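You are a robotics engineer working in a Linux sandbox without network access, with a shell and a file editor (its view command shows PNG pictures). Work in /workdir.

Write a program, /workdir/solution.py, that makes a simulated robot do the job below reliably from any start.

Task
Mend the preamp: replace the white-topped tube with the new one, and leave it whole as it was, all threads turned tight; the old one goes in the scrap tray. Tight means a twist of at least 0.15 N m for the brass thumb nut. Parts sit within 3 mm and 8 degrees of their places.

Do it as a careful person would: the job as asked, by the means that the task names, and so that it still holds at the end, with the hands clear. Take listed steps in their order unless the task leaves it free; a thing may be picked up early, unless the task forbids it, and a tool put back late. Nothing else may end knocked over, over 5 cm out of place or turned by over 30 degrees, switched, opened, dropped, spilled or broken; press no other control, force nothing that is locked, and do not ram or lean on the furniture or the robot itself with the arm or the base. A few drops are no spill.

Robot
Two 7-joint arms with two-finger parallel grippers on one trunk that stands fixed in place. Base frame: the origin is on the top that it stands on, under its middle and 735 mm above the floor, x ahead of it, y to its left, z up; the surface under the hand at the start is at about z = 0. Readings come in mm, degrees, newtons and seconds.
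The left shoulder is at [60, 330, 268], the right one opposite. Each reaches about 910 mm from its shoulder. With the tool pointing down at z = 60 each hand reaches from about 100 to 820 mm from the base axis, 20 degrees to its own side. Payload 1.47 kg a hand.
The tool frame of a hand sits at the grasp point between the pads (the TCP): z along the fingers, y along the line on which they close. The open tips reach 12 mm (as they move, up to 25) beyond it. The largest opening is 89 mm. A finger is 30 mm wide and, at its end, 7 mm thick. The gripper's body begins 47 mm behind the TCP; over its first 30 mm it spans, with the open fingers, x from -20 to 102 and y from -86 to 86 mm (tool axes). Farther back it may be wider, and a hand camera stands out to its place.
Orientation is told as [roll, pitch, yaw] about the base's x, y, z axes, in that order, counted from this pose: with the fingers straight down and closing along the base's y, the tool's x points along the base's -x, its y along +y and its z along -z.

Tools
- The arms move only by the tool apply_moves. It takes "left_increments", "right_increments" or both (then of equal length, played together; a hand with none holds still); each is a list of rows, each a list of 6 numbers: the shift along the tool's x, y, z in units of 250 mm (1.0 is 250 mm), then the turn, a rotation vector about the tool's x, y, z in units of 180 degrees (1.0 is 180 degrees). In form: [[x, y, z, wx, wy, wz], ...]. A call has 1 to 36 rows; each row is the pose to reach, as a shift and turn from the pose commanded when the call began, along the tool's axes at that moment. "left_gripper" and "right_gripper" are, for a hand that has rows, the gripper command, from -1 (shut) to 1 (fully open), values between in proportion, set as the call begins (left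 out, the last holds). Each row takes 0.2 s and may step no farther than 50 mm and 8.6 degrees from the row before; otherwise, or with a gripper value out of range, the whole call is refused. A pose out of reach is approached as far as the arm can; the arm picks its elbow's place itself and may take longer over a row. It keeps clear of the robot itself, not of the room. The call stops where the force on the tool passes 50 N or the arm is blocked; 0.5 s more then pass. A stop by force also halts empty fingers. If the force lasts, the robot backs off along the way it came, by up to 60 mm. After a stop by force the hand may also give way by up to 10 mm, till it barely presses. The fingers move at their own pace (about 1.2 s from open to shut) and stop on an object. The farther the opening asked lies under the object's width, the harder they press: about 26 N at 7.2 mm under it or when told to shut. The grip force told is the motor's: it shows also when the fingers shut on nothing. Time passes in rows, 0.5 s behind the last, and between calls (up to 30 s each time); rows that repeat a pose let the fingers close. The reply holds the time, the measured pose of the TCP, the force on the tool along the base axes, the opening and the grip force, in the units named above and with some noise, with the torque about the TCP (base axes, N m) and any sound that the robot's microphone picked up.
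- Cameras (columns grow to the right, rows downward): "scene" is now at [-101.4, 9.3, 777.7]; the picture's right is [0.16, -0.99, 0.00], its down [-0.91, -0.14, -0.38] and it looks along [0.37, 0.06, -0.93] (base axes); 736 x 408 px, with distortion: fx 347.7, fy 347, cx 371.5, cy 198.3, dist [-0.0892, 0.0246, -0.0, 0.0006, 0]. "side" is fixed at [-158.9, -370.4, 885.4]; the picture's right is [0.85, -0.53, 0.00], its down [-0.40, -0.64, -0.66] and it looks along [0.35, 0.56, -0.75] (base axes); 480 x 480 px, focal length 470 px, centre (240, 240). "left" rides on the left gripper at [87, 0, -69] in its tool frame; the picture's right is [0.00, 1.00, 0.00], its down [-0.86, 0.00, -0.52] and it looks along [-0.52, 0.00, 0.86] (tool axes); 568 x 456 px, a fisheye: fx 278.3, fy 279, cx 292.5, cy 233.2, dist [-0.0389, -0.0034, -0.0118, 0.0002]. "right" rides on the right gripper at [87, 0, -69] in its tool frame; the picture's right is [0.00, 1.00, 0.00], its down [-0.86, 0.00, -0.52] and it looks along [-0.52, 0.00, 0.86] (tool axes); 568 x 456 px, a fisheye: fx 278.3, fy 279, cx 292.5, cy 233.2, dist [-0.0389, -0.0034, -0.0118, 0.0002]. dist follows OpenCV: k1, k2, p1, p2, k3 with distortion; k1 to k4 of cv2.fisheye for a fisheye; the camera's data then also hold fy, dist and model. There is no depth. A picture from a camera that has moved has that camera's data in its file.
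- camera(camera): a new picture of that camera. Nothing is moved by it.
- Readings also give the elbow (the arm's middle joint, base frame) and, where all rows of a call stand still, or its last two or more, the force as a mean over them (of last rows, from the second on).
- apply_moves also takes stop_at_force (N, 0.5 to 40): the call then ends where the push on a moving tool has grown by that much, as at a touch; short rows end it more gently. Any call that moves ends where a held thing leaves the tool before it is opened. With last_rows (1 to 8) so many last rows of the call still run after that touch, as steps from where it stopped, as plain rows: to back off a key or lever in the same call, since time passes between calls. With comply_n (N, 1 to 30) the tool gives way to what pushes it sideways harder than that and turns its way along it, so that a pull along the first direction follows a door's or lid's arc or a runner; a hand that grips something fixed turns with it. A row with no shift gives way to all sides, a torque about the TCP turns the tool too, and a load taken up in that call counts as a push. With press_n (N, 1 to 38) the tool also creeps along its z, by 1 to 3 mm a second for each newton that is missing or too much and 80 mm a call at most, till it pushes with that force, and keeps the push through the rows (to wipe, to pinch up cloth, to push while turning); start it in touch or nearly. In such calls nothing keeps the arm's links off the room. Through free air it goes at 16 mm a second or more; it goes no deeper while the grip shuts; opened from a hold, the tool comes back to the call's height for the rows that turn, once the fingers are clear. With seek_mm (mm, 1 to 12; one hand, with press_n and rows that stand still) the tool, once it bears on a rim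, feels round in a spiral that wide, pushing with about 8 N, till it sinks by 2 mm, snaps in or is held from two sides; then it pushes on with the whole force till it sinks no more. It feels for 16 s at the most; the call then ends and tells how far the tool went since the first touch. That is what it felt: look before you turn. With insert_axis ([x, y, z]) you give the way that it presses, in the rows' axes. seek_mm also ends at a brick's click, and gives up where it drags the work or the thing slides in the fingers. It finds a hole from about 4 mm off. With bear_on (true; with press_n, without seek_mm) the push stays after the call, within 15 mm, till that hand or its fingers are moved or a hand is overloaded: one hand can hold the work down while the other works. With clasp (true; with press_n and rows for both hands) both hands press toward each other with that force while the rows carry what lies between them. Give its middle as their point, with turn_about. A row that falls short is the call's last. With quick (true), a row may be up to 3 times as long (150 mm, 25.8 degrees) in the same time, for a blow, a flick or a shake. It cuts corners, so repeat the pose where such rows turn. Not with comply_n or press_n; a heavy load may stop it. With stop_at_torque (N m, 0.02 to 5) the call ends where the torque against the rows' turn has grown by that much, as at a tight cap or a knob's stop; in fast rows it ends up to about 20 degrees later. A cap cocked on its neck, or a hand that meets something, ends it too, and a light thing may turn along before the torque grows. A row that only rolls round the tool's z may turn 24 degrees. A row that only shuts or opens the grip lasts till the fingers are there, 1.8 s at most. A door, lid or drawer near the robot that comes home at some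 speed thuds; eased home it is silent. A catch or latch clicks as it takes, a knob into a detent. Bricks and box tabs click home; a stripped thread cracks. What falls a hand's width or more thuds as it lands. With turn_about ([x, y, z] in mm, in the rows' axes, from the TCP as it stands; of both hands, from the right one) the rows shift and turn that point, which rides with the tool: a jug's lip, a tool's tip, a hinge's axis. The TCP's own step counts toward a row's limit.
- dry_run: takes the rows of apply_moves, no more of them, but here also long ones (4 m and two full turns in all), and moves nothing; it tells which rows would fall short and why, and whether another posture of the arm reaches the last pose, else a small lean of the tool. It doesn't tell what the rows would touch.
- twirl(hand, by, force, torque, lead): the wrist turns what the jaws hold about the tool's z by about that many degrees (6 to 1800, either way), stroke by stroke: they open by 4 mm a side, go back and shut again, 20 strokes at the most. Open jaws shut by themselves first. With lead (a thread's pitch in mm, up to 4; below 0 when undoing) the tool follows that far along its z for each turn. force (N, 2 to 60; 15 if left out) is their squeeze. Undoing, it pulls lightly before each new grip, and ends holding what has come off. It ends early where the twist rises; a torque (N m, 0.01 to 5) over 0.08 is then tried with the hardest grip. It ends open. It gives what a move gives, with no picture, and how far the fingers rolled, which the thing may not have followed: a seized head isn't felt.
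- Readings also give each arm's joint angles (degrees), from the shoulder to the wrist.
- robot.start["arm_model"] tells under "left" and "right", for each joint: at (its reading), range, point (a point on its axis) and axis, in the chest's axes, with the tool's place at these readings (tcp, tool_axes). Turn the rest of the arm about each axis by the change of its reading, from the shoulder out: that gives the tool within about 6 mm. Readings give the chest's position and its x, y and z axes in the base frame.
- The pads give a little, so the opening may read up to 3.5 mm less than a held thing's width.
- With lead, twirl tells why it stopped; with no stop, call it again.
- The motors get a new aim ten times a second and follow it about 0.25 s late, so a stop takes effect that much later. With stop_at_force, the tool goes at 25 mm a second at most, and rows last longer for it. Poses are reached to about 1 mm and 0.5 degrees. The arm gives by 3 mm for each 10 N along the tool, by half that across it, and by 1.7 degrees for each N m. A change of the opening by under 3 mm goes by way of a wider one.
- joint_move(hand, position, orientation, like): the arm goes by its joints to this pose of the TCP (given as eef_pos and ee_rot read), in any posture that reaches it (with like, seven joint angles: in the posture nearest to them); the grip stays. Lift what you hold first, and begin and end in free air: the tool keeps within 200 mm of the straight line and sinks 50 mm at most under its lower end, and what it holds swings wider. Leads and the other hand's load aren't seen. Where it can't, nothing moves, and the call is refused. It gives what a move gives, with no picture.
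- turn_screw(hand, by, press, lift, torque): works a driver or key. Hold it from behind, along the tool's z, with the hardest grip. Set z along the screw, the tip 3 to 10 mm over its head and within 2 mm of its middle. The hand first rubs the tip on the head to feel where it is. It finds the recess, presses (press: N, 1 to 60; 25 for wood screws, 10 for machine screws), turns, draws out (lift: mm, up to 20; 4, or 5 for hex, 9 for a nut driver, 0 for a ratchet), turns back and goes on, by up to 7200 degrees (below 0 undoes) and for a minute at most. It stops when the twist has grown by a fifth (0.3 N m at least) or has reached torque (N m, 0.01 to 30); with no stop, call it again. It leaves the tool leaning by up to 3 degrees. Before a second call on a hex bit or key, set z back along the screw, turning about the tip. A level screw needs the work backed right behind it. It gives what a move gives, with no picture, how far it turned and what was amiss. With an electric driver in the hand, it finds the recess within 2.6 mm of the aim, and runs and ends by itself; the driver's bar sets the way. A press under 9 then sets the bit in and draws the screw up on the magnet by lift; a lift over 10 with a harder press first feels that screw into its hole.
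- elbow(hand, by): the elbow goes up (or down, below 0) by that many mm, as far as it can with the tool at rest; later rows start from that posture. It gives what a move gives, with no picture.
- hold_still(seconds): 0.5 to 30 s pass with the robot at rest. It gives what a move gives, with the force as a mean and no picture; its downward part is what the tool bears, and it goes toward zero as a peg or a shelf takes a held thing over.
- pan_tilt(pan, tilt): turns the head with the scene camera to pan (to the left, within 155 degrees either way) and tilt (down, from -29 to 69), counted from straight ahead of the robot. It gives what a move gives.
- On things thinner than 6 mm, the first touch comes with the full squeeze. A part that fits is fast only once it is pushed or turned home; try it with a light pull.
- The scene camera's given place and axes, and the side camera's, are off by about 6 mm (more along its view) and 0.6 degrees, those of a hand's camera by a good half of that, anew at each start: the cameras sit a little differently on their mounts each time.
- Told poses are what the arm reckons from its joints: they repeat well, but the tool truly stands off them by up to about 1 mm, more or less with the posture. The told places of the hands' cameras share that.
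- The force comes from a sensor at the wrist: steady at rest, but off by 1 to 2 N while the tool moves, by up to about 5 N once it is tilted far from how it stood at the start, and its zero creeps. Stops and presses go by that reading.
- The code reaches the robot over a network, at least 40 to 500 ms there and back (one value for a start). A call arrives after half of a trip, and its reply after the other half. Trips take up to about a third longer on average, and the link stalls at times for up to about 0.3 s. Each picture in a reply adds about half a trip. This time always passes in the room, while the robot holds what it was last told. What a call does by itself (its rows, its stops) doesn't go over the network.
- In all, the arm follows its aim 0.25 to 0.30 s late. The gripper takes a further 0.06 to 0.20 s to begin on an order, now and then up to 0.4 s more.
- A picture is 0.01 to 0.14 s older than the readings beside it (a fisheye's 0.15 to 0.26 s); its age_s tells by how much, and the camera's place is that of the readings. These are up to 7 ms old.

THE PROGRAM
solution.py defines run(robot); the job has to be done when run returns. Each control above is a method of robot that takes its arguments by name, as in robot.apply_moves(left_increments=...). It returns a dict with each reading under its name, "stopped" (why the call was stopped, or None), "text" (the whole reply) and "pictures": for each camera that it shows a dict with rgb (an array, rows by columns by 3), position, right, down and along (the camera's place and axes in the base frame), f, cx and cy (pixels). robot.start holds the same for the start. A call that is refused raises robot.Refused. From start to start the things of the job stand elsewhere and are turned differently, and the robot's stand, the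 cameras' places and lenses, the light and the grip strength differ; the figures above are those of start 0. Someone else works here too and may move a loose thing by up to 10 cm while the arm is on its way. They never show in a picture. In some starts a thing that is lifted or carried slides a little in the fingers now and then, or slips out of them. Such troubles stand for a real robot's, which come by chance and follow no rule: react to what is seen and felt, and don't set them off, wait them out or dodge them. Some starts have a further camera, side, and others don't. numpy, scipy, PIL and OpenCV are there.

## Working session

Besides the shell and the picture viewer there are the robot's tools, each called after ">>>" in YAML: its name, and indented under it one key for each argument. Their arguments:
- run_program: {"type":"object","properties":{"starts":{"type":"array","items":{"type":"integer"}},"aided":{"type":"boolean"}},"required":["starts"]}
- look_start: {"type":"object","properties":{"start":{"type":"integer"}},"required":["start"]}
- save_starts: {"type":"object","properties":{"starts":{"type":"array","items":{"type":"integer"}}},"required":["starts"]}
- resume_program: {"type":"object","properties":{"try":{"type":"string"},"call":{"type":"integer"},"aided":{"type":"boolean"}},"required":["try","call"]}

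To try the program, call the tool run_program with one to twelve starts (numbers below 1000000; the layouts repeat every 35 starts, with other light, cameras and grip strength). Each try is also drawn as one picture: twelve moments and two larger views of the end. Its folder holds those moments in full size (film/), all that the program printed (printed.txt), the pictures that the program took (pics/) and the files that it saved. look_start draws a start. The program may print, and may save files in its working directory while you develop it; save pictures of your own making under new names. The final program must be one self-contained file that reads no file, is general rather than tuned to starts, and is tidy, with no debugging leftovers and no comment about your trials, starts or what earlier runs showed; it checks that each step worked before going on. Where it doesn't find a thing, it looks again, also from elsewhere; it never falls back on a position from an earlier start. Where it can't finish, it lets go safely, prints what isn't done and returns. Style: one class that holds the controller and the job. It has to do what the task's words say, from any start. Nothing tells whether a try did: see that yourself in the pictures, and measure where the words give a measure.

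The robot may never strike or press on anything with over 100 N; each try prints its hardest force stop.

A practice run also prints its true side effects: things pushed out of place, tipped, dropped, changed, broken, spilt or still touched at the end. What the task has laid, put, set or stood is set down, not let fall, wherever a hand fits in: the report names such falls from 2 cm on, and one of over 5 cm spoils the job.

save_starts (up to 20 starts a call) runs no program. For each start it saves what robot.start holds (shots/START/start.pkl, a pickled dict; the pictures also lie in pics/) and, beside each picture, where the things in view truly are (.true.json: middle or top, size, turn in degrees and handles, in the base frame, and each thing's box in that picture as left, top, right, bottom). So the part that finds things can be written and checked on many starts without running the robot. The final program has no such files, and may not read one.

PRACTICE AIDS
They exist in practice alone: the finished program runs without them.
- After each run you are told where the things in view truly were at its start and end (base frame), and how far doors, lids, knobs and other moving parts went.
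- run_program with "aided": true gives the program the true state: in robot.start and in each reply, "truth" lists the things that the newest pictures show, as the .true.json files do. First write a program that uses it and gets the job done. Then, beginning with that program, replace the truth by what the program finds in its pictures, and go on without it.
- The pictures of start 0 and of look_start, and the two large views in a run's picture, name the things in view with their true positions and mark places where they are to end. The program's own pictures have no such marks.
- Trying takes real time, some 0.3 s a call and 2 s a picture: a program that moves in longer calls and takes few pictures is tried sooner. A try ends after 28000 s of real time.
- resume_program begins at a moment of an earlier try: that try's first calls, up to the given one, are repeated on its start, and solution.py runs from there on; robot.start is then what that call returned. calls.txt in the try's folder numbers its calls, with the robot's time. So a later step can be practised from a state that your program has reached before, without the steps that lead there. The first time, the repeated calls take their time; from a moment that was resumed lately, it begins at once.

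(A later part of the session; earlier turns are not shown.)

View /workdir/v/m.png

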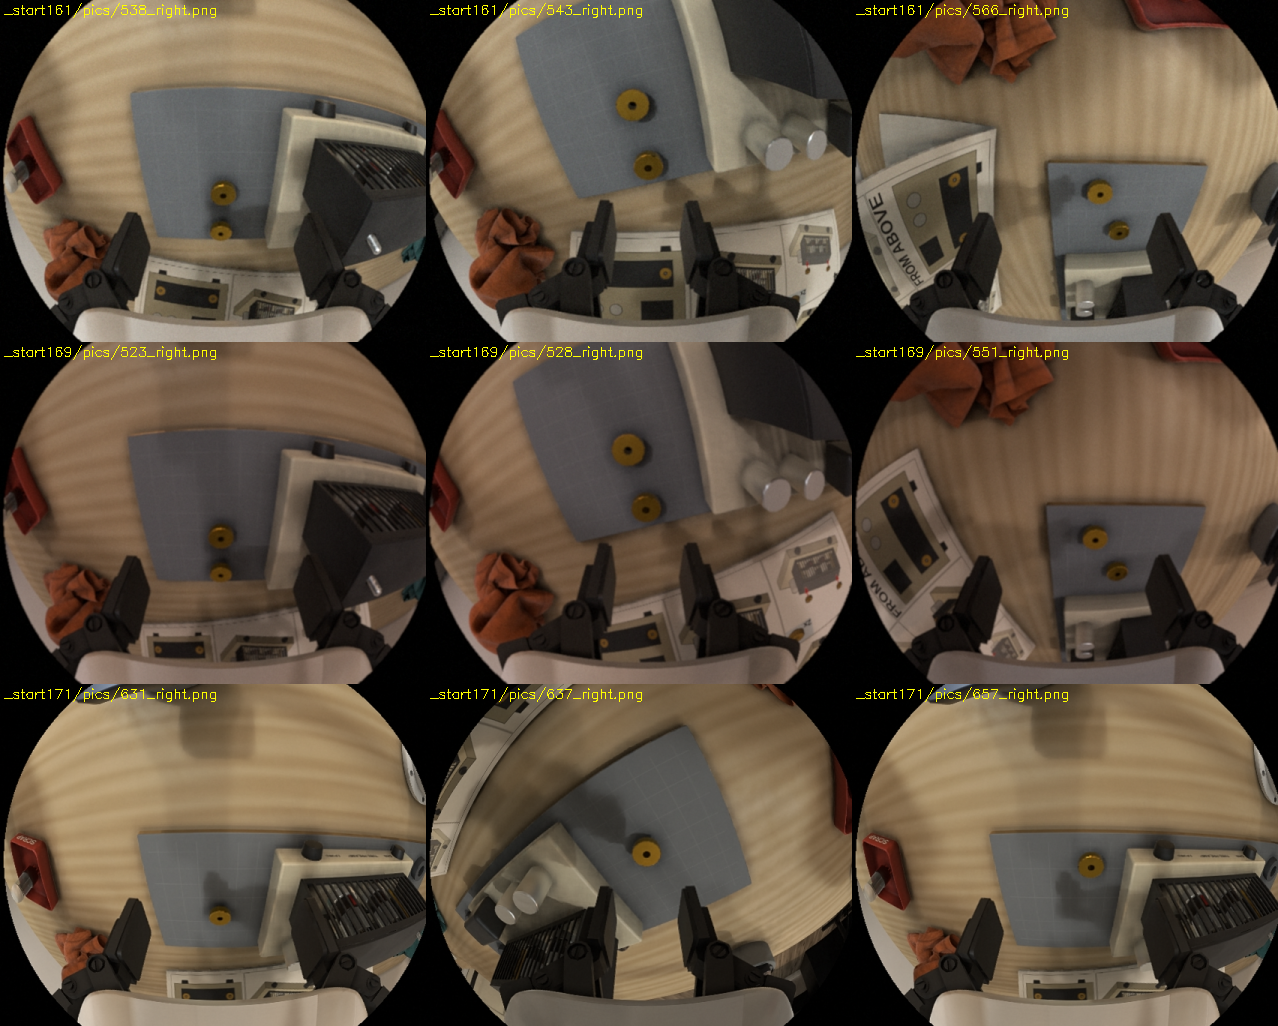

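>>> run_program:
  starts: [172,173,174,175,176,177,178,179,180,181,182,183]

```text
start 172: the program ran to its end; ended at 1290 s after 666 calls; force stops 0; side effects: none; picture: runs/056_start172/film.png
truly, at the start (base frame, mm): tube cage middle [245.0, 200.0, 81.0], turned -90.0 degrees; tube middle [245.0, 226.0, 77.0], turned -90.0 degrees; tube middle [281.0, 451.0, 37.0], turned -77.0 degrees; brass thumb nut middle [245.0, 268.0, 129.0], turned -90.0 degrees; brass thumb nut middle [245.0, 132.0, 129.0], turned -90.0 degrees; white-topped tube middle [245.0, 174.0, 77.0], turned -90.0 degrees; scrap tray top [200.0, -239.0, 4.0], turned -109.0 degrees; teal band t-shirt middle [455.0, 622.0, 36.0], its own corners (two of the hem, then the upper outer ends) [[376.0, 622.0, 2.0], [448.0, 633.0, 2.0], [502.0, 529.0, 1.0], [400.0, 705.0, 1.0]], the middle of its top edge [537.0, 609.0, 5.0], 19% lying open; preamp leaflet middle [554.0, 138.0, 133.0], turned -99.0 degrees; tube preamp middle [269.0, 200.0, 72.0], turned -90.0 degrees; orange band t-shirt middle [445.0, -222.0, 36.0], its own corners (two of the hem, then the upper outer ends) [[524.0, -223.0, 2.0], [452.0, -233.0, 2.0], [398.0, -130.0, 1.0], [500.0, -305.0, 1.0]], the middle of its top edge [363.0, -209.0, 5.0], 19% lying open
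truly, at the end (base frame, mm): tube cage middle [244.0, 200.0, 81.0], turned -90.0 degrees; tube middle [244.0, 226.0, 77.0], turned -90.0 degrees; tube middle [244.0, 174.0, 77.0], turned -88.0 degrees; brass thumb nut middle [244.0, 268.0, 129.0], turned 79.0 degrees; brass thumb nut middle [244.0, 132.0, 129.0], turned -128.0 degrees; white-topped tube middle [199.0, -244.0, 41.0], turned -89.0 degrees; scrap tray top [200.0, -239.0, 4.0], turned -109.0 degrees; preamp leaflet middle [554.0, 138.0, 133.0], turned -99.0 degrees; orange band t-shirt middle [445.0, -222.0, 36.0], its own corners (two of the hem, then the upper outer ends) [[524.0, -223.0, 2.0], [452.0, -233.0, 2.0], [398.0, -130.0, 1.0], [500.0, -305.0, 1.0]], the middle of its top edge [363.0, -209.0, 5.0], 19% lying open; tube preamp middle [268.0, 200.0, 72.0], turned -90.0 degrees; preamp board middle [275.0, 200.0, 12.0], turned -90.0 degrees; scrap tray middle [200.0, -239.0, 14.0], turned -109.0 degrees
The preamp is mended.

start 173: the program ran to its end; ended at 1191 s after 533 calls; force stops 0; side effects: none; picture: runs/056_start173/film.png
truly, at the start (base frame, mm): tube cage middle [245.0, 200.0, 81.0], turned -90.0 degrees; tube middle [245.0, 226.0, 77.0], turned -90.0 degrees; tube middle [273.0, 395.0, 46.0], turned 76.0 degrees; brass thumb nut middle [245.0, 268.0, 129.0], turned -90.0 degrees; brass thumb nut middle [245.0, 132.0, 129.0], turned -90.0 degrees; white-topped tube middle [245.0, 174.0, 77.0], turned -90.0 degrees; scrap tray top [268.0, -232.0, 4.0], turned -103.0 degrees; preamp leaflet middle [504.0, 210.0, 133.0], turned -96.0 degrees; tube preamp middle [269.0, 200.0, 72.0], turned -90.0 degrees; preamp board middle [275.0, 200.0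, 12.0], turned -90.0 degrees; orange band t-shirt middle [445.0, -222.0, 36.0], its own corners (two of the hem, then the upper outer ends) [[524.0, -222.0, 2.0], [452.0, -233.0, 2.0], [398.0, -129.0, 1.0], [500.0, -305.0, 1.0]], the middle of its top edge [363.0, -209.0, 5.0], 19% lying open
truly, at the end (base frame, mm): tube cage middle [245.0, 200.0, 96.0], turned -92.0 degrees; tube middle [245.0, 226.0, 77.0], turned -90.0 degrees; tube middle [338.0, -15.0, 46.0], turned 60.0 degrees; brass thumb nut middle [286.0, 43.0, 16.0], turned 121.0 degrees; brass thumb nut middle [339.0, 43.0, 16.0], turned 70.0 degrees; white-topped tube middle [245.0, 174.0, 77.0], turned -90.0 degrees; scrap tray top [268.0, -232.0, 4.0], turned -103.0 degrees; teal band t-shirt middle [455.0, 622.0, 36.0], its own corners (two of the hem, then the upper outer ends) [[376.0, 622.0, 2.0], [448.0, 633.0, 2.0], [502.0, 529.0, 1.0], [400.0, 705.0, 1.0]], the middle of its top edge [537.0, 609.0, 5.0], 19% lying open; orange band t-shirt middle [445.0, -222.0, 36.0], its own corners (two of the hem, then the upper outer ends) [[524.0, -222.0, 2.0], [452.0, -233.0, 2.0], [398.0, -129.0, 1.0], [500.0, -305.0, 1.0]], the middle of its top edge [363.0, -209.0, 5.0], 19% lying open; scrap tray middle [268.0, -232.0, 14.0], turned -103.0 degrees; preamp leaflet middle [504.0, 210.0, 133.0], turned -96.0 degrees
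Trying to take off the cage: the cage slipped out
Trying to take off the cage: the cage isn't to be seen
Trying to put the old tube in the tray: neither tube's top is plainly white
Trying to put the old tube in the tray: neither tube's top is plainly white
Trying to put the old tube in the tray: neither tube's top is plainly white
Trying to put the old tube in the tray: neither tube's top is plainly white
Trying to put the old tube in the tray: neither tube's top is plainly white
Trying to put the old tube in the tray: neither tube's top is plainly white
Trying to put the old tube in the tray: neither tube's top is plainly white
Not done: put the old tube in the tray; fit the new tube; put the cage back; tighten the right nut; tighten the left nut; try both nuts again

start 174: the program ran to its end; ended at 1200 s after 697 calls; force stops 0; side effects: none; picture: runs/056_start174/film.png
truly, at the start (base frame, mm): tube cage middle [245.0, 200.0, 81.0], turned -90.0 degrees; tube middle [245.0, 226.0, 77.0], turned -90.0 degrees; tube middle [212.0, 40.0, 46.0], turned 74.0 degrees; brass thumb nut middle [245.0, 268.0, 129.0], turned -90.0 degrees; brass thumb nut middle [245.0, 132.0, 129.0], turned -90.0 degrees; white-topped tube middle [245.0, 174.0, 77.0], turned -90.0 degrees; scrap tray top [214.0, -244.0, 4.0], turned -73.0 degrees; teal band t-shirt middle [455.0, 622.0, 36.0], its own corners (two of the hem, then the upper outer ends) [[376.0, 622.0, 2.0], [448.0, 633.0, 2.0], [502.0, 529.0, 1.0], [400.0, 705.0, 1.0]], the middle of its top edge [537.0, 609.0, 5.0], 19% lying open; preamp leaflet middle [506.0, 239.0, 133.0], turned -89.0 degrees; tube preamp middle [269.0, 200.0, 72.0], turned -90.0 degrees; preamp board middle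 [275.0, 200.0, 12.0], turned -90.0 degrees; orange band t-shirt middle [445.0, -222.0, 36.0], its own corners (two of the hem, then the upper outer ends) [[524.0, -223.0, 2.0], [452.0, -233.0, 2.0], [398.0, -130.0, 1.0], [500.0, -305.0, 1.0]], the middle of its top edge [363.0, -209.0, 5.0], 19% lying open
truly, at the end (base frame, mm): tube cage middle [246.0, 200.0, 81.0], turned -90.0 degrees; tube middle [246.0, 226.0, 77.0], turned -90.0 degrees; tube middle [246.0, 174.0, 77.0], turned -87.0 degrees; brass thumb nut middle [246.0, 268.0, 129.0], turned 126.0 degrees; brass thumb nut middle [246.0, 132.0, 129.0], turned -128.0 degrees; white-topped tube middle [215.0, -244.0, 41.0], turned -90.0 degrees; scrap tray top [214.0, -244.0, 4.0], turned -73.0 degrees; orange band t-shirt middle [445.0, -222.0, 36.0], its own corners (two of the hem, then the upper outer ends) [[524.0, -223.0, 2.0], [452.0, -233.0, 2.0], [398.0, -130.0, 1.0], [500.0, -305.0, 1.0]], the middle of its top edge [363.0, -209.0, 5.0], 19% lying open; preamp leaflet middle [506.0, 239.0, 133.0], turned -89.0 degrees; tube preamp middle [270.0, 200.0, 72.0], turned -90.0 degrees; preamp board middle [276.0, 200.0, 12.0], turned -90.0 degrees; scrap tray middle [214.0, -244.0, 14.0], turned -73.0 degrees
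The preamp is mended.

start 175: the program ran to its end; ended at 1299 s after 690 calls; force stops 0; side effects: none; picture: runs/056_start175/film.png
truly, at the start (base frame, mm): tube cage middle [195.0, 150.0, 81.0], turned -90.0 degrees; tube middle [195.0, 176.0, 77.0], turned -90.0 degrees; tube middle [87.0, 220.0, 37.0], turned 159.0 degrees; brass thumb nut middle [195.0, 218.0, 129.0], turned -90.0 degrees; brass thumb nut middle [195.0, 82.0, 129.0], turned -90.0 degrees; white-topped tube middle [195.0, 124.0, 77.0], turned -90.0 degrees; scrap tray top [229.0, -220.0, 4.0], turned -89.0 degrees; teal band t-shirt middle [405.0, 572.0, 36.0], its own corners (two of the hem, then the upper outer ends) [[326.0, 572.0, 2.0], [398.0, 583.0, 2.0], [452.0, 479.0, 1.0], [350.0, 655.0, 1.0]], the middle of its top edge [487.0, 559.0, 5.0], 19% lying open; preamp leaflet middle [511.0, 132.0, 133.0], turned -94.0 degrees; tube preamp middle [219.0, 150.0, 72.0], turned -90.0 degrees; preamp board middle [225.0, 150.0, 12.0], turned -90.0 degrees
truly, at the end (base frame, mm): tube cage middle [193.0, 149.0, 81.0], turned -90.0 degrees; tube middle [194.0, 176.0, 77.0], turned -90.0 degrees; tube middle [193.0, 124.0, 77.0], turned -90.0 degrees; brass thumb nut middle [194.0, 218.0, 129.0], turned 134.0 degrees; brass thumb nut middle [194.0, 82.0, 129.0], turned -118.0 degrees; white-topped tube middle [229.0, -219.0, 41.0], turned -90.0 degrees; scrap tray top [229.0, -220.0, 4.0], turned -89.0 degrees; preamp leaflet middle [511.0, 132.0, 133.0], turned -94.0 degrees; tube preamp middle [218.0, 150.0, 72.0], turned -90.0 degrees; orange band t-shirt middle [395.0, -272.0, 36.0], its own corners (two of the hem, then the upper outer ends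) [[474.0, -272.0, 2.0], [402.0, -283.0, 2.0], [348.0, -179.0, 1.0], [450.0, -355.0, 1.0]], the middle of its top edge [313.0, -259.0, 5.0], 19% lying open; scrap tray middle [229.0, -220.0, 14.0], turned -89.0 degrees; preamp board middle [225.0, 150.0, 12.0], turned -90.0 degrees
The preamp is mended.

start 176: the program ran to its end; ended at 1433 s after 664 calls; force stops 0; side effects: none; picture: runs/056_start176/film.png
truly, at the start (base frame, mm): tube cage middle [195.0, 150.0, 81.0], turned -90.0 degrees; tube middle [223.0, 383.0, 46.0], turned 158.0 degrees; brass thumb nut middle [195.0, 218.0, 129.0], turned -90.0 degrees; brass thumb nut middle [195.0, 82.0, 129.0], turned -90.0 degrees; scrap tray top [229.0, -198.0, 4.0], turned -108.0 degrees; teal band t-shirt middle [405.0, 572.0, 36.0], its own corners (two of the hem, then the upper outer ends) [[326.0, 572.0, 2.0], [398.0, 583.0, 2.0], [452.0, 479.0, 1.0], [350.0, 655.0, 1.0]], the middle of its top edge [487.0, 559.0, 5.0], 19% lying open; preamp leaflet middle [495.0, 104.0, 133.0], turned -75.0 degrees; tube preamp middle [219.0, 150.0, 72.0], turned -90.0 degrees; preamp board middle [225.0, 150.0, 12.0], turned -90.0 degrees
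truly, at the end (base frame, mm): tube cage middle [197.0, 151.0, 81.0], turned -90.0 degrees; tube middle [196.0, 177.0, 77.0], turned -90.0 degrees; tube middle [196.0, 125.0, 77.0], turned -93.0 degrees; brass thumb nut middle [196.0, 219.0, 129.0], turned 127.0 degrees; brass thumb nut middle [196.0, 83.0, 129.0], turned -122.0 degrees; white-topped tube middle [230.0, -196.0, 41.0], turned -94.0 degrees; scrap tray top [229.0, -198.0, 4.0], turned -108.0 degrees; preamp leaflet middle [495.0, 104.0, 133.0], turned -75.0 degrees; tube preamp middle [220.0, 151.0, 72.0], turned -90.0 degrees; orange band t-shirt middle [395.0, -272.0, 36.0], its own corners (two of the hem, then the upper outer ends) [[474.0, -273.0, 2.0], [402.0, -283.0, 2.0], [348.0, -180.0, 1.0], [450.0, -355.0, 1.0]], the middle of its top edge [313.0, -259.0, 5.0], 19% lying open; scrap tray middle [229.0, -198.0, 14.0], turned -108.0 degrees; preamp board middle [225.0, 151.0, 12.0], turned -90.0 degrees
The preamp is mended.

start 177: the program ran to its end; ended at 1329 s after 706 calls; force stops 0; side effects: none; picture: runs/056_start177/film.png
truly, at the start (base frame, mm): tube cage middle [245.0, 200.0, 81.0], turned -90.0 degrees; tube middle [245.0, 226.0, 77.0], turned -90.0 degrees; tube middle [338.0, 330.0, 36.0], turned -170.0 degrees; brass thumb nut middle [245.0, 268.0, 129.0], turned -90.0 degrees; brass thumb nut middle [245.0, 132.0, 129.0], turned -90.0 degrees; white-topped tube middle [245.0, 174.0, 77.0], turned -90.0 degrees; scrap tray top [239.0, -235.0, 4.0], turned -82.0 degrees; teal band t-shirt middle [455.0, 622.0, 36.0], its own corners (two of the hem, then the upper outer ends) [[376.0, 622.0, 2.0], [448.0, 633.0, 2.0], [502.0, 529.0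, 1.0], [400.0, 705.0, 1.0]], the middle of its top edge [537.0, 609.0, 5.0], 19% lying open; preamp leaflet middle [529.0, 218.0, 133.0], turned -96.0 degrees; tube preamp middle [269.0, 200.0, 72.0], turned -90.0 degrees; preamp board middle [275.0, 200.0, 12.0], turned -90.0 degrees
truly, at the end (base frame, mm): tube cage middle [245.0, 200.0, 81.0], turned -90.0 degrees; tube middle [246.0, 227.0, 77.0], turned -90.0 degrees; tube middle [246.0, 175.0, 77.0], turned -90.0 degrees; brass thumb nut middle [246.0, 269.0, 129.0], turned 131.0 degrees; brass thumb nut middle [246.0, 133.0, 129.0], turned -126.0 degrees; white-topped tube middle [241.0, -233.0, 41.0], turned -90.0 degrees; scrap tray top [239.0, -235.0, 4.0], turned -82.0 degrees; orange band t-shirt middle [445.0, -222.0, 36.0], its own corners (two of the hem, then the upper outer ends) [[524.0, -222.0, 2.0], [452.0, -233.0, 2.0], [398.0, -129.0, 1.0], [500.0, -305.0, 1.0]], the middle of its top edge [363.0, -209.0, 5.0], 19% lying open; preamp leaflet middle [529.0, 218.0, 133.0], turned -96.0 degrees; tube preamp middle [270.0, 200.0, 72.0], turned -90.0 degrees; scrap tray middle [239.0, -235.0, 14.0], turned -82.0 degrees; preamp board middle [275.0, 200.0, 12.0], turned -90.0 degrees
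The preamp is mended.

start 178: the program ran to its end; ended at 1231 s after 688 calls; force stops 0; side effects: none; picture: runs/056_start178/film.png
truly, at the start (base frame, mm): tube cage middle [245.0, 200.0, 81.0], turned -90.0 degrees; tube middle [245.0, 226.0, 77.0], turned -90.0 degrees; tube middle [230.0, 340.0, 46.0], turned -56.0 degrees; brass thumb nut middle [245.0, 268.0, 129.0], turned -90.0 degrees; brass thumb nut middle [245.0, 132.0, 129.0], turned -90.0 degrees; white-topped tube middle [245.0, 174.0, 77.0], turned -90.0 degrees; scrap tray top [229.0, -238.0, 4.0], turned -93.0 degrees; preamp leaflet middle [504.0, 210.0, 133.0], turned -91.0 degrees; tube preamp middle [269.0, 200.0, 72.0], turned -90.0 degrees; preamp board middle [275.0, 200.0, 12.0], turned -90.0 degrees; teal band t-shirt middle [455.0, 622.0, 36.0], its own corners (two of the hem, then the upper outer ends) [[376.0, 622.0, 2.0], [448.0, 633.0, 2.0], [502.0, 529.0, 1.0], [400.0, 705.0, 1.0]], the middle of its top edge [537.0, 609.0, 5.0], 19% lying open; orange band t-shirt middle [445.0, -222.0, 36.0], its own corners (two of the hem, then the upper outer ends) [[524.0, -222.0, 2.0], [452.0, -233.0, 2.0], [398.0, -129.0, 1.0], [500.0, -305.0, 1.0]], the middle of its top edge [363.0, -209.0, 5.0], 19% lying open
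truly, at the end (base frame, mm): tube cage middle [244.0, 199.0, 81.0], turned -90.0 degrees; tube middle [244.0, 226.0, 77.0], turned -90.0 degrees; tube middle [244.0, 174.0, 77.0], turned -87.0 degrees; brass thumb nut middle [244.0, 268.0, 129.0], turned -105.0 degrees; brass thumb nut middle [244.0, 132.0, 129.0], turned -125.0 degrees; white-topped tube middle [230.0, -237.0, 41.0], turned -90.0 degrees; scrap tray top [229.0, -238.0, 4.0], turned -93.0 degrees; orange band t-shirt middle [445.0, -222.0, 36.0], its own corners (two of the hem, then the upper outer ends) [[524.0, -222.0, 2.0], [452.0, -233.0, 2.0], [398.0, -129.0, 1.0], [500.0, -305.0, 1.0]], the middle of its top edge [363.0, -209.0, 5.0], 19% lying open; preamp leaflet middle [504.0, 210.0, 133.0], turned -91.0 degrees; tube preamp middle [268.0, 200.0, 72.0], turned -90.0 degrees; scrap tray middle [229.0, -238.0, 14.0], turned -93.0 degrees; preamp board middle [275.0, 200.0, 12.0], turned -90.0 degrees
Trying to tighten the left nut: the fingers missed the left nut
The preamp is mended.

start 179: the program ran to its end; ended at 1184 s after 667 calls; force stops 0; side effects: none; picture: runs/056_start179/film.png
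truly, at the start (base frame, mm): tube cage middle [245.0, 200.0, 81.0], turned -90.0 degrees; tube middle [245.0, 226.0, 77.0], turned -90.0 degrees; tube middle [134.0, 182.0, 37.0], turned 74.0 degrees; brass thumb nut middle [245.0, 268.0, 129.0], turned -90.0 degrees; brass thumb nut middle [245.0, 132.0, 129.0], turned -90.0 degrees; white-topped tube middle [245.0, 174.0, 77.0], turned -90.0 degrees; scrap tray top [247.0, -205.0, 4.0], turned -91.0 degrees; preamp leaflet middle [511.0, 218.0, 133.0], turned -92.0 degrees; orange band t-shirt middle [445.0, -222.0, 36.0], its own corners (two of the hem, then the upper outer ends) [[524.0, -223.0, 2.0], [452.0, -233.0, 2.0], [398.0, -130.0, 1.0], [500.0, -305.0, 1.0]], the middle of its top edge [363.0, -209.0, 5.0], 19% lying open; tube preamp middle [269.0, 200.0, 72.0], turned -90.0 degrees; preamp board middle [275.0, 200.0, 12.0], turned -90.0 degrees
truly, at the end (base frame, mm): tube cage middle [247.0, 201.0, 81.0], turned -90.0 degrees; tube middle [246.0, 227.0, 77.0], turned -90.0 degrees; tube middle [247.0, 175.0, 77.0], turned -93.0 degrees; brass thumb nut middle [246.0, 269.0, 129.0], turned 125.0 degrees; brass thumb nut middle [246.0, 133.0, 129.0], turned -124.0 degrees; white-topped tube middle [248.0, -204.0, 41.0], turned -90.0 degrees; scrap tray top [247.0, -205.0, 4.0], turned -91.0 degrees; orange band t-shirt middle [445.0, -222.0, 36.0], its own corners (two of the hem, then the upper outer ends) [[524.0, -223.0, 2.0], [452.0, -233.0, 2.0], [398.0, -130.0, 1.0], [500.0, -305.0, 1.0]], the middle of its top edge [363.0, -209.0, 5.0], 19% lying open; preamp leaflet middle [511.0, 218.0, 133.0], turned -92.0 degrees; scrap tray middle [247.0, -205.0, 14.0], turned -91.0 degrees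; tube preamp middle [270.0, 201.0, 72.0], turned -90.0 degrees; preamp board middle [276.0, 200.0, 12.0], turned -90.0 degrees
The preamp is mended.

start 180: the program ran to its end; ended at 1420 s after 692 calls; force stops 0; side effects: none; picture: runs/056_start180/film.png
truly, at the start (base frame, mm): tube cage middle [245.0, 200.0, 81.0], turned -90.0 degrees; tube middle [245.0, 226.0, 77.0], turned -90.0 degrees; tube middle [232.0, 423.0, 46.0], turned 99.0 degrees; brass thumb nut middle [245.0, 268.0, 129.0], turned -90.0 degrees; brass thumb nut middle [245.0, 132.0, 129.0], turned -90.0 degrees; white-topped tube middle [245.0, 174.0, 77.0], turned -90.0 degrees; scrap tray top [260.0, -228.0, 4.0], turned -77.0 degrees; preamp leaflet middle [557.0, 165.0, 133.0], turned -92.0 degrees; tube preamp middle [269.0, 200.0, 72.0], turned -90.0 degrees; preamp board middle [275.0, 200.0, 12.0], turned -90.0 degrees; orange band t-shirt middle [445.0, -222.0, 36.0], its own corners (two of the hem, then the upper outer ends) [[524.0, -223.0, 2.0], [452.0, -233.0, 2.0], [398.0, -130.0, 1.0], [500.0, -305.0, 1.0]], the middle of its top edge [363.0, -209.0, 5.0], 19% lying open; teal band t-shirt middle [455.0, 622.0, 36.0], its own corners (two of the hem, then the upper outer ends) [[376.0, 622.0, 2.0], [448.0, 633.0, 2.0], [502.0, 529.0, 1.0], [400.0, 705.0, 1.0]], the middle of its top edge [537.0, 609.0, 5.0], 19% lying open
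truly, at the end (base frame, mm): tube cage middle [245.0, 198.0, 81.0], turned -90.0 degrees; tube middle [245.0, 225.0, 77.0], turned -90.0 degrees; tube middle [246.0, 173.0, 77.0], turned -90.0 degrees; brass thumb nut middle [245.0, 267.0, 129.0], turned -10.0 degrees; brass thumb nut middle [245.0, 131.0, 129.0], turned -126.0 degrees; white-topped tube middle [259.0, -227.0, 41.0], turned -92.0 degrees; scrap tray top [260.0, -228.0, 4.0], turned -77.0 degrees; orange band t-shirt middle [445.0, -222.0, 36.0], its own corners (two of the hem, then the upper outer ends) [[524.0, -223.0, 2.0], [452.0, -233.0, 2.0], [398.0, -130.0, 1.0], [500.0, -305.0, 1.0]], the middle of its top edge [363.0, -209.0, 5.0], 19% lying open; preamp leaflet middle [557.0, 165.0, 133.0], turned -92.0 degrees; tube preamp middle [269.0, 199.0, 72.0], turned -90.0 degrees; scrap tray middle [260.0, -228.0, 14.0], turned -77.0 degrees; preamp board middle [275.0, 200.0, 12.0], turned -90.0 degrees
Trying to tighten the left nut: the left nut slipped out
The preamp is mended.

start 181: the program ran to its end; ended at 1614 s after 778 calls; force stops 0; side effects: none; picture: runs/056_start181/film.png
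truly, at the start (base frame, mm): tube cage middle [195.0, 150.0, 81.0], turned -90.0 degrees; tube middle [240.0, 283.0, 35.0], turned -54.0 degrees; brass thumb nut middle [195.0, 218.0, 129.0], turned -90.0 degrees; brass thumb nut middle [195.0, 82.0, 129.0], turned -90.0 degrees; scrap tray top [221.0, -213.0, 4.0], turned -86.0 degrees; teal band t-shirt middle [405.0, 572.0, 36.0], its own corners (two of the hem, then the upper outer ends) [[326.0, 572.0, 2.0], [398.0, 583.0, 2.0], [452.0, 479.0, 1.0], [350.0, 655.0, 1.0]], the middle of its top edge [487.0, 559.0, 5.0], 19% lying open; preamp leaflet middle [491.0, 110.0, 133.0], turned -89.0 degrees; tube preamp middle [219.0, 150.0, 72.0], turned -90.0 degrees; preamp board middle [225.0, 150.0, 12.0], turned -90.0 degrees
truly, at the end (base frame, mm): tube cage middle [195.0, 150.0, 81.0], turned -90.0 degrees; tube middle [195.0, 177.0, 77.0], turned -90.0 degrees; tube middle [195.0, 125.0, 77.0], turned -90.0 degrees; brass thumb nut middle [195.0, 219.0, 129.0], turned -52.0 degrees; brass thumb nut middle [195.0, 83.0, 129.0], turned -126.0 degrees; white-topped tube middle [222.0, -212.0, 41.0], turned -90.0 degrees; scrap tray top [221.0, -213.0, 4.0], turned -86.0 degrees; preamp leaflet middle [491.0, 110.0, 133.0], turned -89.0 degrees; tube preamp middle [219.0, 151.0, 72.0], turned -90.0 degrees; orange band t-shirt middle [395.0, -272.0, 36.0], its own corners (two of the hem, then the upper outer ends) [[474.0, -272.0, 2.0], [402.0, -283.0, 2.0], [348.0, -179.0, 1.0], [450.0, -355.0, 1.0]], the middle of its top edge [313.0, -259.0, 5.0], 19% lying open; scrap tray middle [221.0, -213.0, 14.0], turned -86.0 degrees; preamp board middle [225.0, 150.0, 12.0], turned -90.0 degrees
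Trying to tighten the right nut: the fingers missed the right nut
The preamp is mended.

start 182: the program ran to its end; ended at 1528 s after 691 calls; force stops 0; side effects: none; picture: runs/056_start182/film.png
truly, at the start (base frame, mm): tube cage middle [245.0, 200.0, 81.0], turned -90.0 degrees; tube middle [245.0, 226.0, 77.0], turned -90.0 degrees; tube middle [201.0, 349.0, 46.0], turned 50.0 degrees; brass thumb nut middle [245.0, 268.0, 129.0], turned -90.0 degrees; brass thumb nut middle [245.0, 132.0, 129.0], turned -90.0 degrees; white-topped tube middle [245.0, 174.0, 77.0], turned -90.0 degrees; scrap tray top [222.0, -240.0, 4.0], turned -95.0 degrees; teal band t-shirt middle [455.0, 622.0, 36.0], its own corners (two of the hem, then the upper outer ends) [[376.0, 622.0, 2.0], [448.0, 633.0, 2.0], [502.0, 529.0, 1.0], [400.0, 705.0, 1.0]], the middle of its top edge [537.0, 609.0, 5.0], 19% lying open; preamp leaflet middle [529.0, 182.0, 133.0], turned -103.0 degrees; tube preamp middle [269.0, 200.0, 72.0], turned -90.0 degrees; preamp board middle [275.0, 200.0, 12.0], turned -90.0 degrees
truly, at the end (base frame, mm): tube cage middle [243.0, 200.0, 81.0], turned -90.0 degrees; tube middle [244.0, 226.0, 77.0], turned -90.0 degrees; tube middle [243.0, 174.0, 77.0], turned -89.0 degrees; brass thumb nut middle [244.0, 268.0, 129.0], turned 18.0 degrees; brass thumb nut middle [244.0, 132.0, 129.0], turned -124.0 degrees; white-topped tube middle [237.0, -240.0, 41.0], turned -90.0 degrees; scrap tray top [222.0, -240.0, 4.0], turned -95.0 degrees; orange band t-shirt middle [445.0, -222.0, 36.0], its own corners (two of the hem, then the upper outer ends) [[524.0, -223.0, 2.0], [452.0, -233.0, 2.0], [398.0, -130.0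, 1.0], [500.0, -305.0, 1.0]], the middle of its top edge [363.0, -209.0, 5.0], 19% lying open; preamp leaflet middle [529.0, 182.0, 133.0], turned -103.0 degrees; tube preamp middle [268.0, 200.0, 72.0], turned -90.0 degrees; scrap tray middle [222.0, -240.0, 14.0], turned -95.0 degrees; preamp board middle [275.0, 200.0, 12.0], turned -90.0 degrees
The preamp is mended.

start 183: the program ran to its end; ended at 1558 s after 876 calls; force stops 0; side effects: none; picture: runs/056_start183/film.png
truly, at the start (base frame, mm): tube cage middle [245.0, 200.0, 81.0], turned -90.0 degrees; tube middle [245.0, 226.0, 77.0], turned -90.0 degrees; tube middle [141.0, 221.0, 37.0], turned 119.0 degrees; brass thumb nut middle [245.0, 268.0, 129.0], turned -90.0 degrees; brass thumb nut middle [245.0, 132.0, 129.0], turned -90.0 degrees; white-topped tube middle [245.0, 174.0, 77.0], turned -90.0 degrees; scrap tray top [251.0, -224.0, 4.0], turned -73.0 degrees; teal band t-shirt middle [455.0, 622.0, 36.0], its own corners (two of the hem, then the upper outer ends) [[376.0, 622.0, 2.0], [448.0, 633.0, 2.0], [502.0, 529.0, 1.0], [400.0, 705.0, 1.0]], the middle of its top edge [537.0, 609.0, 5.0], 19% lying open; preamp leaflet middle [509.0, 206.0, 133.0], turned -86.0 degrees; tube preamp middle [269.0, 200.0, 72.0], turned -90.0 degrees; preamp board middle [275.0, 200.0, 12.0], turned -90.0 degrees; orange band t-shirt middle [445.0, -222.0, 36.0], its own corners (two of the hem, then the upper outer ends) [[524.0, -222.0, 2.0], [452.0, -233.0, 2.0], [398.0, -129.0, 1.0], [500.0, -305.0, 1.0]], the middle of its top edge [363.0, -209.0, 5.0], 19% lying open
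truly, at the end (base frame, mm): tube cage middle [243.0, 201.0, 81.0], turned -90.0 degrees; tube middle [244.0, 226.0, 77.0], turned -90.0 degrees; tube middle [243.0, 174.0, 77.0], turned -94.0 degrees; brass thumb nut middle [244.0, 268.0, 129.0], turned -180.0 degrees; brass thumb nut middle [244.0, 132.0, 129.0], turned -125.0 degrees; white-topped tube middle [251.0, -222.0, 41.0], turned -90.0 degrees; scrap tray top [251.0, -224.0, 4.0], turned -73.0 degrees; orange band t-shirt middle [445.0, -222.0, 36.0], its own corners (two of the hem, then the upper outer ends) [[524.0, -222.0, 2.0], [452.0, -233.0, 2.0], [398.0, -129.0, 1.0], [500.0, -305.0, 1.0]], the middle of its top edge [363.0, -209.0, 5.0], 19% lying open; preamp leaflet middle [509.0, 206.0, 133.0], turned -86.0 degrees; tube preamp middle [268.0, 200.0, 72.0], turned -90.0 degrees; scrap tray middle [251.0, -224.0, 14.0], turned -73.0 degrees; preamp board middle [275.0, 200.0, 12.0], turned -90.0 degrees
Trying to put the cage back: the cage slipped out
Trying to tighten the left nut: the left nut slipped out
The preamp is mended.
```

```bash
cd /workdir; a=runs/056_start173/pics; ls $a/*.png | sed 's/.*\///' | tr '\n' ' '; echo; cat dat.py; echo ------; cat off.py; echo -----; cat t30.py | head -40; echo ----; cat exp2.py; echo; cat x_resume.py; cat src/debug.py
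```

```text
000_left.png 000_right.png 000_scene.png 000_side.png 008_left.png 013_left.png 018_left.png 023_left.png 038_right.png 043_right.png 048_right.png 053_right.png 068_left.png 074_left.png 079_left.png 083_left.png 089_left.png 121_right.png 127_right.png 131_right.png 137_right.png 142_right.png 213_right.png 218_right.png 290_right.png 295_right.png 313_right.png 317_right.png 321_right.png 325_right.png 330_right.png 334_right.png 339_right.png 343_right.png 347_right.png 351_right.png 356_right.png 360_right.png 364_right.png 368_right.png 373_right.png 377_right.png 381_right.png 385_right.png 397_left.png 401_left.png 406_left.png 411_left.png 415_left.png 419_left.png 425_left.png 436_left.png 440_left.png 445_left.png 449_left.png 458_left.png 462_left.png 467_left.png 471_left.png 480_left.png 484_left.png 488_left.png 492_left.png 501_left.png 505_left.png 509_left.png 513_left.png 522_left.png 526_left.png 531_left.png 535_left.png 544_left.png 548_left.png 553_left.png 557_left.png 567_left.png 571_left.png 575_left.png 579_left.png 
import pickle,glob,json,os,numpy as np
from lib import RPY
import vis
def truth(s):
    T=json.load(open(glob.glob(f'shots/{s%35}/**/*scene*.true.json',recursive=True)[0]));return T if isinstance(T,list) else T['things']
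def get(s,name): return [t for t in truth(s) if t['name']==name]
def load(f,hand):
    p=pickle.load(open(f,'rb'));st=p['state']
    if hand=='scene': return vis.make_view(p)
    v=vis.make_view(p,np.array(st[hand+'_eef_pos']),RPY(*st[hand+'_ee_rot']),st[hand+'_grip_width']);v.truth=p['truth'];return v
def startviews(s):
    st=pickle.load(open(f'shots/{s}/start.pkl','rb'))
    return [vis.make_view(st['pictures']['scene'])]+[vis.make_view(st['pictures'][h],np.array(st[h+'_eef_pos']),RPY(*st[h+'_ee_rot']),st[h+'_grip_width']) for h in('left','right')]
S12=[0,1,2,6,10,11,13,18,19,22,24,34]
import cv2
def crop(v,P,lines=(),size=60,k=4,gain=1):
    u,w=vis.project(v,np.array(P,float));M=np.array([[k,0,size*k/2-k*u],[0,k,size*k/2-k*w]])
    im=cv2.warpAffine(np.clip(v.rgb[:,:,::-1]*float(gain),0,255).astype(np.uint8),M,(size*k,size*k),flags=cv2.INTER_CUBIC)
    for L in lines:
        for q in vis.project(v,np.array(L,float).reshape(-1,3))@M[:,:2].T+M[:,2]:
            if np.isfinite(q).all() and abs(q).max()<1e4: cv2.circle(im,(int(round(q[0])),int(round(q[1]))),1,(0,255,0),-1)
    return im
def sheet(ims,cols,f='v/m.png'):
    ims=list(ims)+[ims[0]*0]*(-len(ims)%cols)
    cv2.imwrite(f,np.vstack([np.hstack(ims[i:i+cols]) for i in range(0,len(ims),cols)]))
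def survey(s):
    V=[load(f'runs/014_start{s}/R{k}.pkl','right') for k in range(5)]
    C=[t for t in V[0].truth if t['name']=='tube cage'][0]
    m,p,res,sc=vis.calibrate(V,np.array([*C['centre'][:2],0.]))
    L=[load(f'runs/014_start{s}/{k}.pkl','left') for k in('L0','L1')]
    N=[t for v in V+L for t in v.truth if t['name']=='tube' and t['centre'][2]<70][0]
    return V,L,p,N
------
"offline helpers on top of job.py"
import pickle,glob,json,time,numpy as np,cv2
from job import *
np.set_printoptions(precision=2,suppress=True,linewidth=200)
class Fake:
    class Refused(Exception): pass
    def __init__(s,start): s.start=start
def fresh(s): return PreampRepair(Fake(pickle.load(open(f'/workdir/shots/{s%35}/start.pkl','rb'))))
def load(j,f,hand='right'):
    p=pickle.load(open(f,'rb'));j.readings.update(p['state']);v=j.view(hand,p);v.rgb=p['rgb'];v.truth=p.get('truth');v.hand=j.measured(hand) if hand in HANDS else None;return v
def truth(s):
    T={}
    for f in glob.glob(f'/workdir/shots/{s%35}/pics/*.true.json'):
        for t in json.load(open(f))['things']: T[(t['name'],str(t.get('centre',t.get('top'))))]=t
    return list(T.values())
def get(T,name): return [t for t in T if t['name']==name]
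S12=[0,1,2,6,10,11,13,18,19,22,24,34]
def surveyed(s):
    j=fresh(s);j.preamp,_=caged_preamp(j.first_looks);j.hand='right'
    V=[load(j,f'/workdir/runs/014_start{s}/R{k}.pkl') for k in range(5)];j.board=j.preamp;j.calibrate(V);j.board=j.preamp
    return j,V
def crop(v,P,lines=(),size=60,k=4,gain=1):
    u,w=project(v,np.array(P,float));M=np.array([[k,0,size*k/2-k*u],[0,k,size*k/2-k*w]],float)
    im=cv2.warpAffine(np.clip(v.rgb[:,:,::-1]*float(gain),0,255).astype(np.uint8),M,(int(size*k),int(size*k)),flags=cv2.INTER_CUBIC)
    for L in lines:
        for q in project(v,np.array(L,float).reshape(-1,3))@M[:,:2].T+M[:,2]:
            if np.isfinite(q).all() and abs(q).max()<1e4: cv2.circle(im,(int(round(q[0])),int(round(q[1]))),1,(0,255,0),-1)
    return im
def sheet(ims,cols,f='/workdir/v/m.png'):
    ims=list(ims)+[ims[0]*0]*(-len(ims)%cols)
    cv2.imwrite(f,np.vstack([np.hstack(ims[i:i+cols]) for i in range(0,len(ims),cols)]))

def vload(run,n,j=None):
    f=f'/workdir/runs/{run}/v{n:04d}.pkl'
    if j is None:
        j=PreampRepair(Fake({**pickle.load(open('/workdir/shots/0/start.pkl','rb')),'pictures':{}}));vars(j).update(pickle.load(open(f,'rb'))['job'])
    return j,load(j,f,j.hand)
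def vlist(run,a,b): return [n for n in sorted(int(f[-8:-4]) for f in glob.glob(f'/workdir/runs/{run}/v*.pkl')) if a<=n<=b]
-----
from off import *
import re
from multiprocessing import Pool
def case(s):
    run=f'048_start{s}';L=open(f'/workdir/runs/{run}/log.txt').read().split('\n');out=[]
    idx=[i for i,l in enumerate(L) if l.startswith('@@ toppled')]
    for i in idx:
        groups=[[]]
        for l in L[i+1:]:
            if m:=re.match(r'(\d+) PIC (left|right)',l): groups[-1].append(int(m[1]))
            if l.startswith('   = spot_tube') and groups[-1]: groups.append([])
            if len(groups)>2 or l.startswith('@@'): break
        for g in groups[:2]:
            if not g: continue
            j,_=vload(run,g[0]);V=[vload(run,n,j)[1] for n in g];j.loose.pop('new tube',None)
            t=j.spot('new tube',V,j.board,520)
            out.append(f"{s} {L[i][11:]} {j.hand} {len(V)} -> "+(f"{(t.centre-np.r_[j.preamp[:2],0]).round(1)} tilt {t.tilt:.0f} score {t.score:.2f}" if t else 'None'))
    return out
with Pool(2) as p:
    for o in p.imap(case,[0,1,3,4,5,7,8,9,10,12]): print('\n'.join(o))
----
import sys
code=open('/workdir/job.py').read()+'\nRESUME=None\n'+open('/workdir/src/debug.py').read()+'''
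def resumed(robot,f):
    spy=Spy(robot);saved=pickle.load(open(f,'rb'));spy.start={**saved['start'],**robot.start,'pictures':{}};spy.n=saved['n']
    j=spy.job=PreampRepair(spy);vars(j).update(saved['job']);j.aim=j.measured();return j
def true(j,name='nut'): return [(t['centre'],t.get('yaw'),t.get('tilt')) for t in j.robot.truth if name in t['name']]
'''+sys.stdin.read()
open('/workdir/solution.py','w').write(code)

def run(robot):
    j=resumed(robot,FILE);spy=j.robot;take=j.take_tube
    def where(): return [((np.array(t['centre'])-np.r_[j.preamp[:2],0]).round().tolist(),t.get('yaw'),t.get('tilt')) for t in spy.truth if t['name']=='tube' and abs(t['centre'][2]-77)>1.5]
    def told(tube,grasp,load):
        log('@@   grasp bank',round(float(np.degrees(np.arcsin(grasp.tool[2,1])))),'opening',grasp.opening,'tool z',grasp.tool[:,2].round(2).tolist(),'lying',load.lying,j.hand,'seen',(tube.centre-np.r_[j.preamp[:2],0]).round(),'tilt',round(tube.tilt),'az',round(bearing(tube.axis)),'true',where())
        take(tube,grasp,load);j.look();log('@@   lifted',j.reading('grip_width'),where())
    j.take_tube=told
    for _ in range(3):
        try: j.ready_tube();log('@@ result True');break
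        except (RuntimeError,robot.Refused) as e: log('!!',e);j.recover()
    j.withdraw()
import pickle,time,os
np.set_printoptions(precision=1,suppress=True,linewidth=220)
LOG=open('log.txt','w',buffering=1)
def log(*a): print(*a,file=LOG)
class Spy:
    def __init__(s,r): s.r=r;s.start=r.start;s.Refused=r.Refused;s.n=0;s.job=None;s.truth=None
    def __getattr__(s,name):
        def f(**kw):
            s.n+=1
            if s.n>1300: raise SystemExit('dev guard: calls')
            try: rep=getattr(s.r,name)(**kw)
            except s.Refused as e: log(s.n,name,'REFUSED',e);raise
            h=kw.get('hand') or s.job.hand
            if rep.get('truth'): s.truth=rep['truth']
            if name=='dry_run':
                if 'fall short' in rep['text']: log(s.n,'dry',rep['text'][:230])
            elif name=='camera':
                j=s.job;p=dict(rep['pictures'][kw['camera']]);p['state']={k:v for k,v in j.readings.items() if k not in('pictures','text','arm_model','truth')};p['truth']=rep.get('truth');p['job']=state(j)
                pickle.dump(p,open(f'v{s.n:04d}.pkl','wb'));log(s.n,'PIC',kw['camera'])
            else:
                o={k.split('_',1)[-1] if 'gripper' in k else k:(round(v,2) if np.isscalar(v) and not isinstance(v,str) else len(v)) for k,v in kw.items() if k not in('position','orientation','hand','like')}
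                n=o.pop(h+'_increments','J');snd=[l for l in rep['text'].split('\n') if 'heard' in l]
                if name=='twirl': log('   twirl:',[l for l in rep['text'].split('\n') if 'rolled' in l or 'stopped' in l])
                log(s.n,f"t{rep['time']:.0f}",h[0],n,o or '',np.array(rep[h+'_eef_pos']),np.array(rep[h+'_ee_rot']).round(),'F',np.array(rep[h+'_force']),'Mz',rep[h+'_moment'][2],'w',rep[h+'_grip_width'],'q',np.round(rep[h+'_joint angles']).astype(int),('STOP '+rep['stopped'][:110]) if rep['stopped'] else '',*snd)
                if rep.get('truth') and 140<rep[h+'_eef_pos'][2]<160 and 20<rep[h+'_grip_width']<37: log('      nuts',[(int(t['centre'][1]),int(t['yaw'])) for t in rep['truth'] if 'nut' in t['name'] and t['centre'][2]>120])
                if rep[h+'_elbow'][2]<330: log('      LOW elbow',rep[h+'_elbow'])
            return rep
        return f
KEYS=('mounts','hand','aim','held','preamp','board','socket','fitted','loose','last_seen')
def state(j): return {k:getattr(j,k) for k in KEYS}
def brief(x):
    if isinstance(x,Record): return '{'+' '.join(f'{k}={np.round(v,2).tolist()}' for k,v in vars(x).items() if k in('centre','axis','score','place','tilt'))+'}'
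    if isinstance(x,tuple): return ' '.join(map(brief,x))
    return str(x if x is None else np.round(x,2).tolist())
def traced(name):
    f=globals()[name]
    def g(*a,**k):
        traced.depth+=1
        try: r=f(*a,**k)
        finally: traced.depth-=1
        if traced.depth==0: log('   =',name,brief(r))
        return r
    globals()[name]=g
traced.depth=0
for _n in('fit_cage_top','climb','fit_nut','fit_tube','fit_place','spot_tube','spot_nut','spot_cage','spot_tray','whiteness','mark_bearing','caged_preamp'): traced(_n)
def run(robot):
    spy=Spy(robot);skip=[]
    if RESUME:
        saved=pickle.load(open(RESUME,'rb'));spy.start={**saved['start'],**robot.start,'pictures':{}};spy.n=saved['n'];skip=saved['done']
    job=spy.job=PreampRepair(spy)
    if RESUME: vars(job).update(saved['job'])
    done=list(skip);fails=[];attempt=job.attempt
    def logged(words,step):
        if words in skip: return True
        log('##',words,'after call',spy.n,time.strftime('%H:%M:%S'),'preamp',job.preamp)
        pickle.dump(dict(job=state(job),n=spy.n,done=done,start={k:v for k,v in spy.start.items() if k!='pictures'}),open(f's{spy.n:04d}.pkl','wb'))
        def told():
            try: step()
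            except RuntimeError as e:
                log('!!',e);fails.append(words)
                if len(fails)>6 or fails.count(words)>3: raise SystemExit('dev guard')
                raise
        ok=attempt(words,told)
        if ok and words not in('draw back','let go') and not words.endswith(' down'): done.append(words)
        if spy.truth: log('   truth',[(t['name'][:9],*t.get('centre',t.get('top')),t.get('yaw'),t.get('tilt')) for t in spy.truth if 'shirt' not in t['name'] and 'leaf' not in t['name']].__repr__().replace('.0','').replace("'",''))
        return ok
    job.attempt=logged
    job.run()
```

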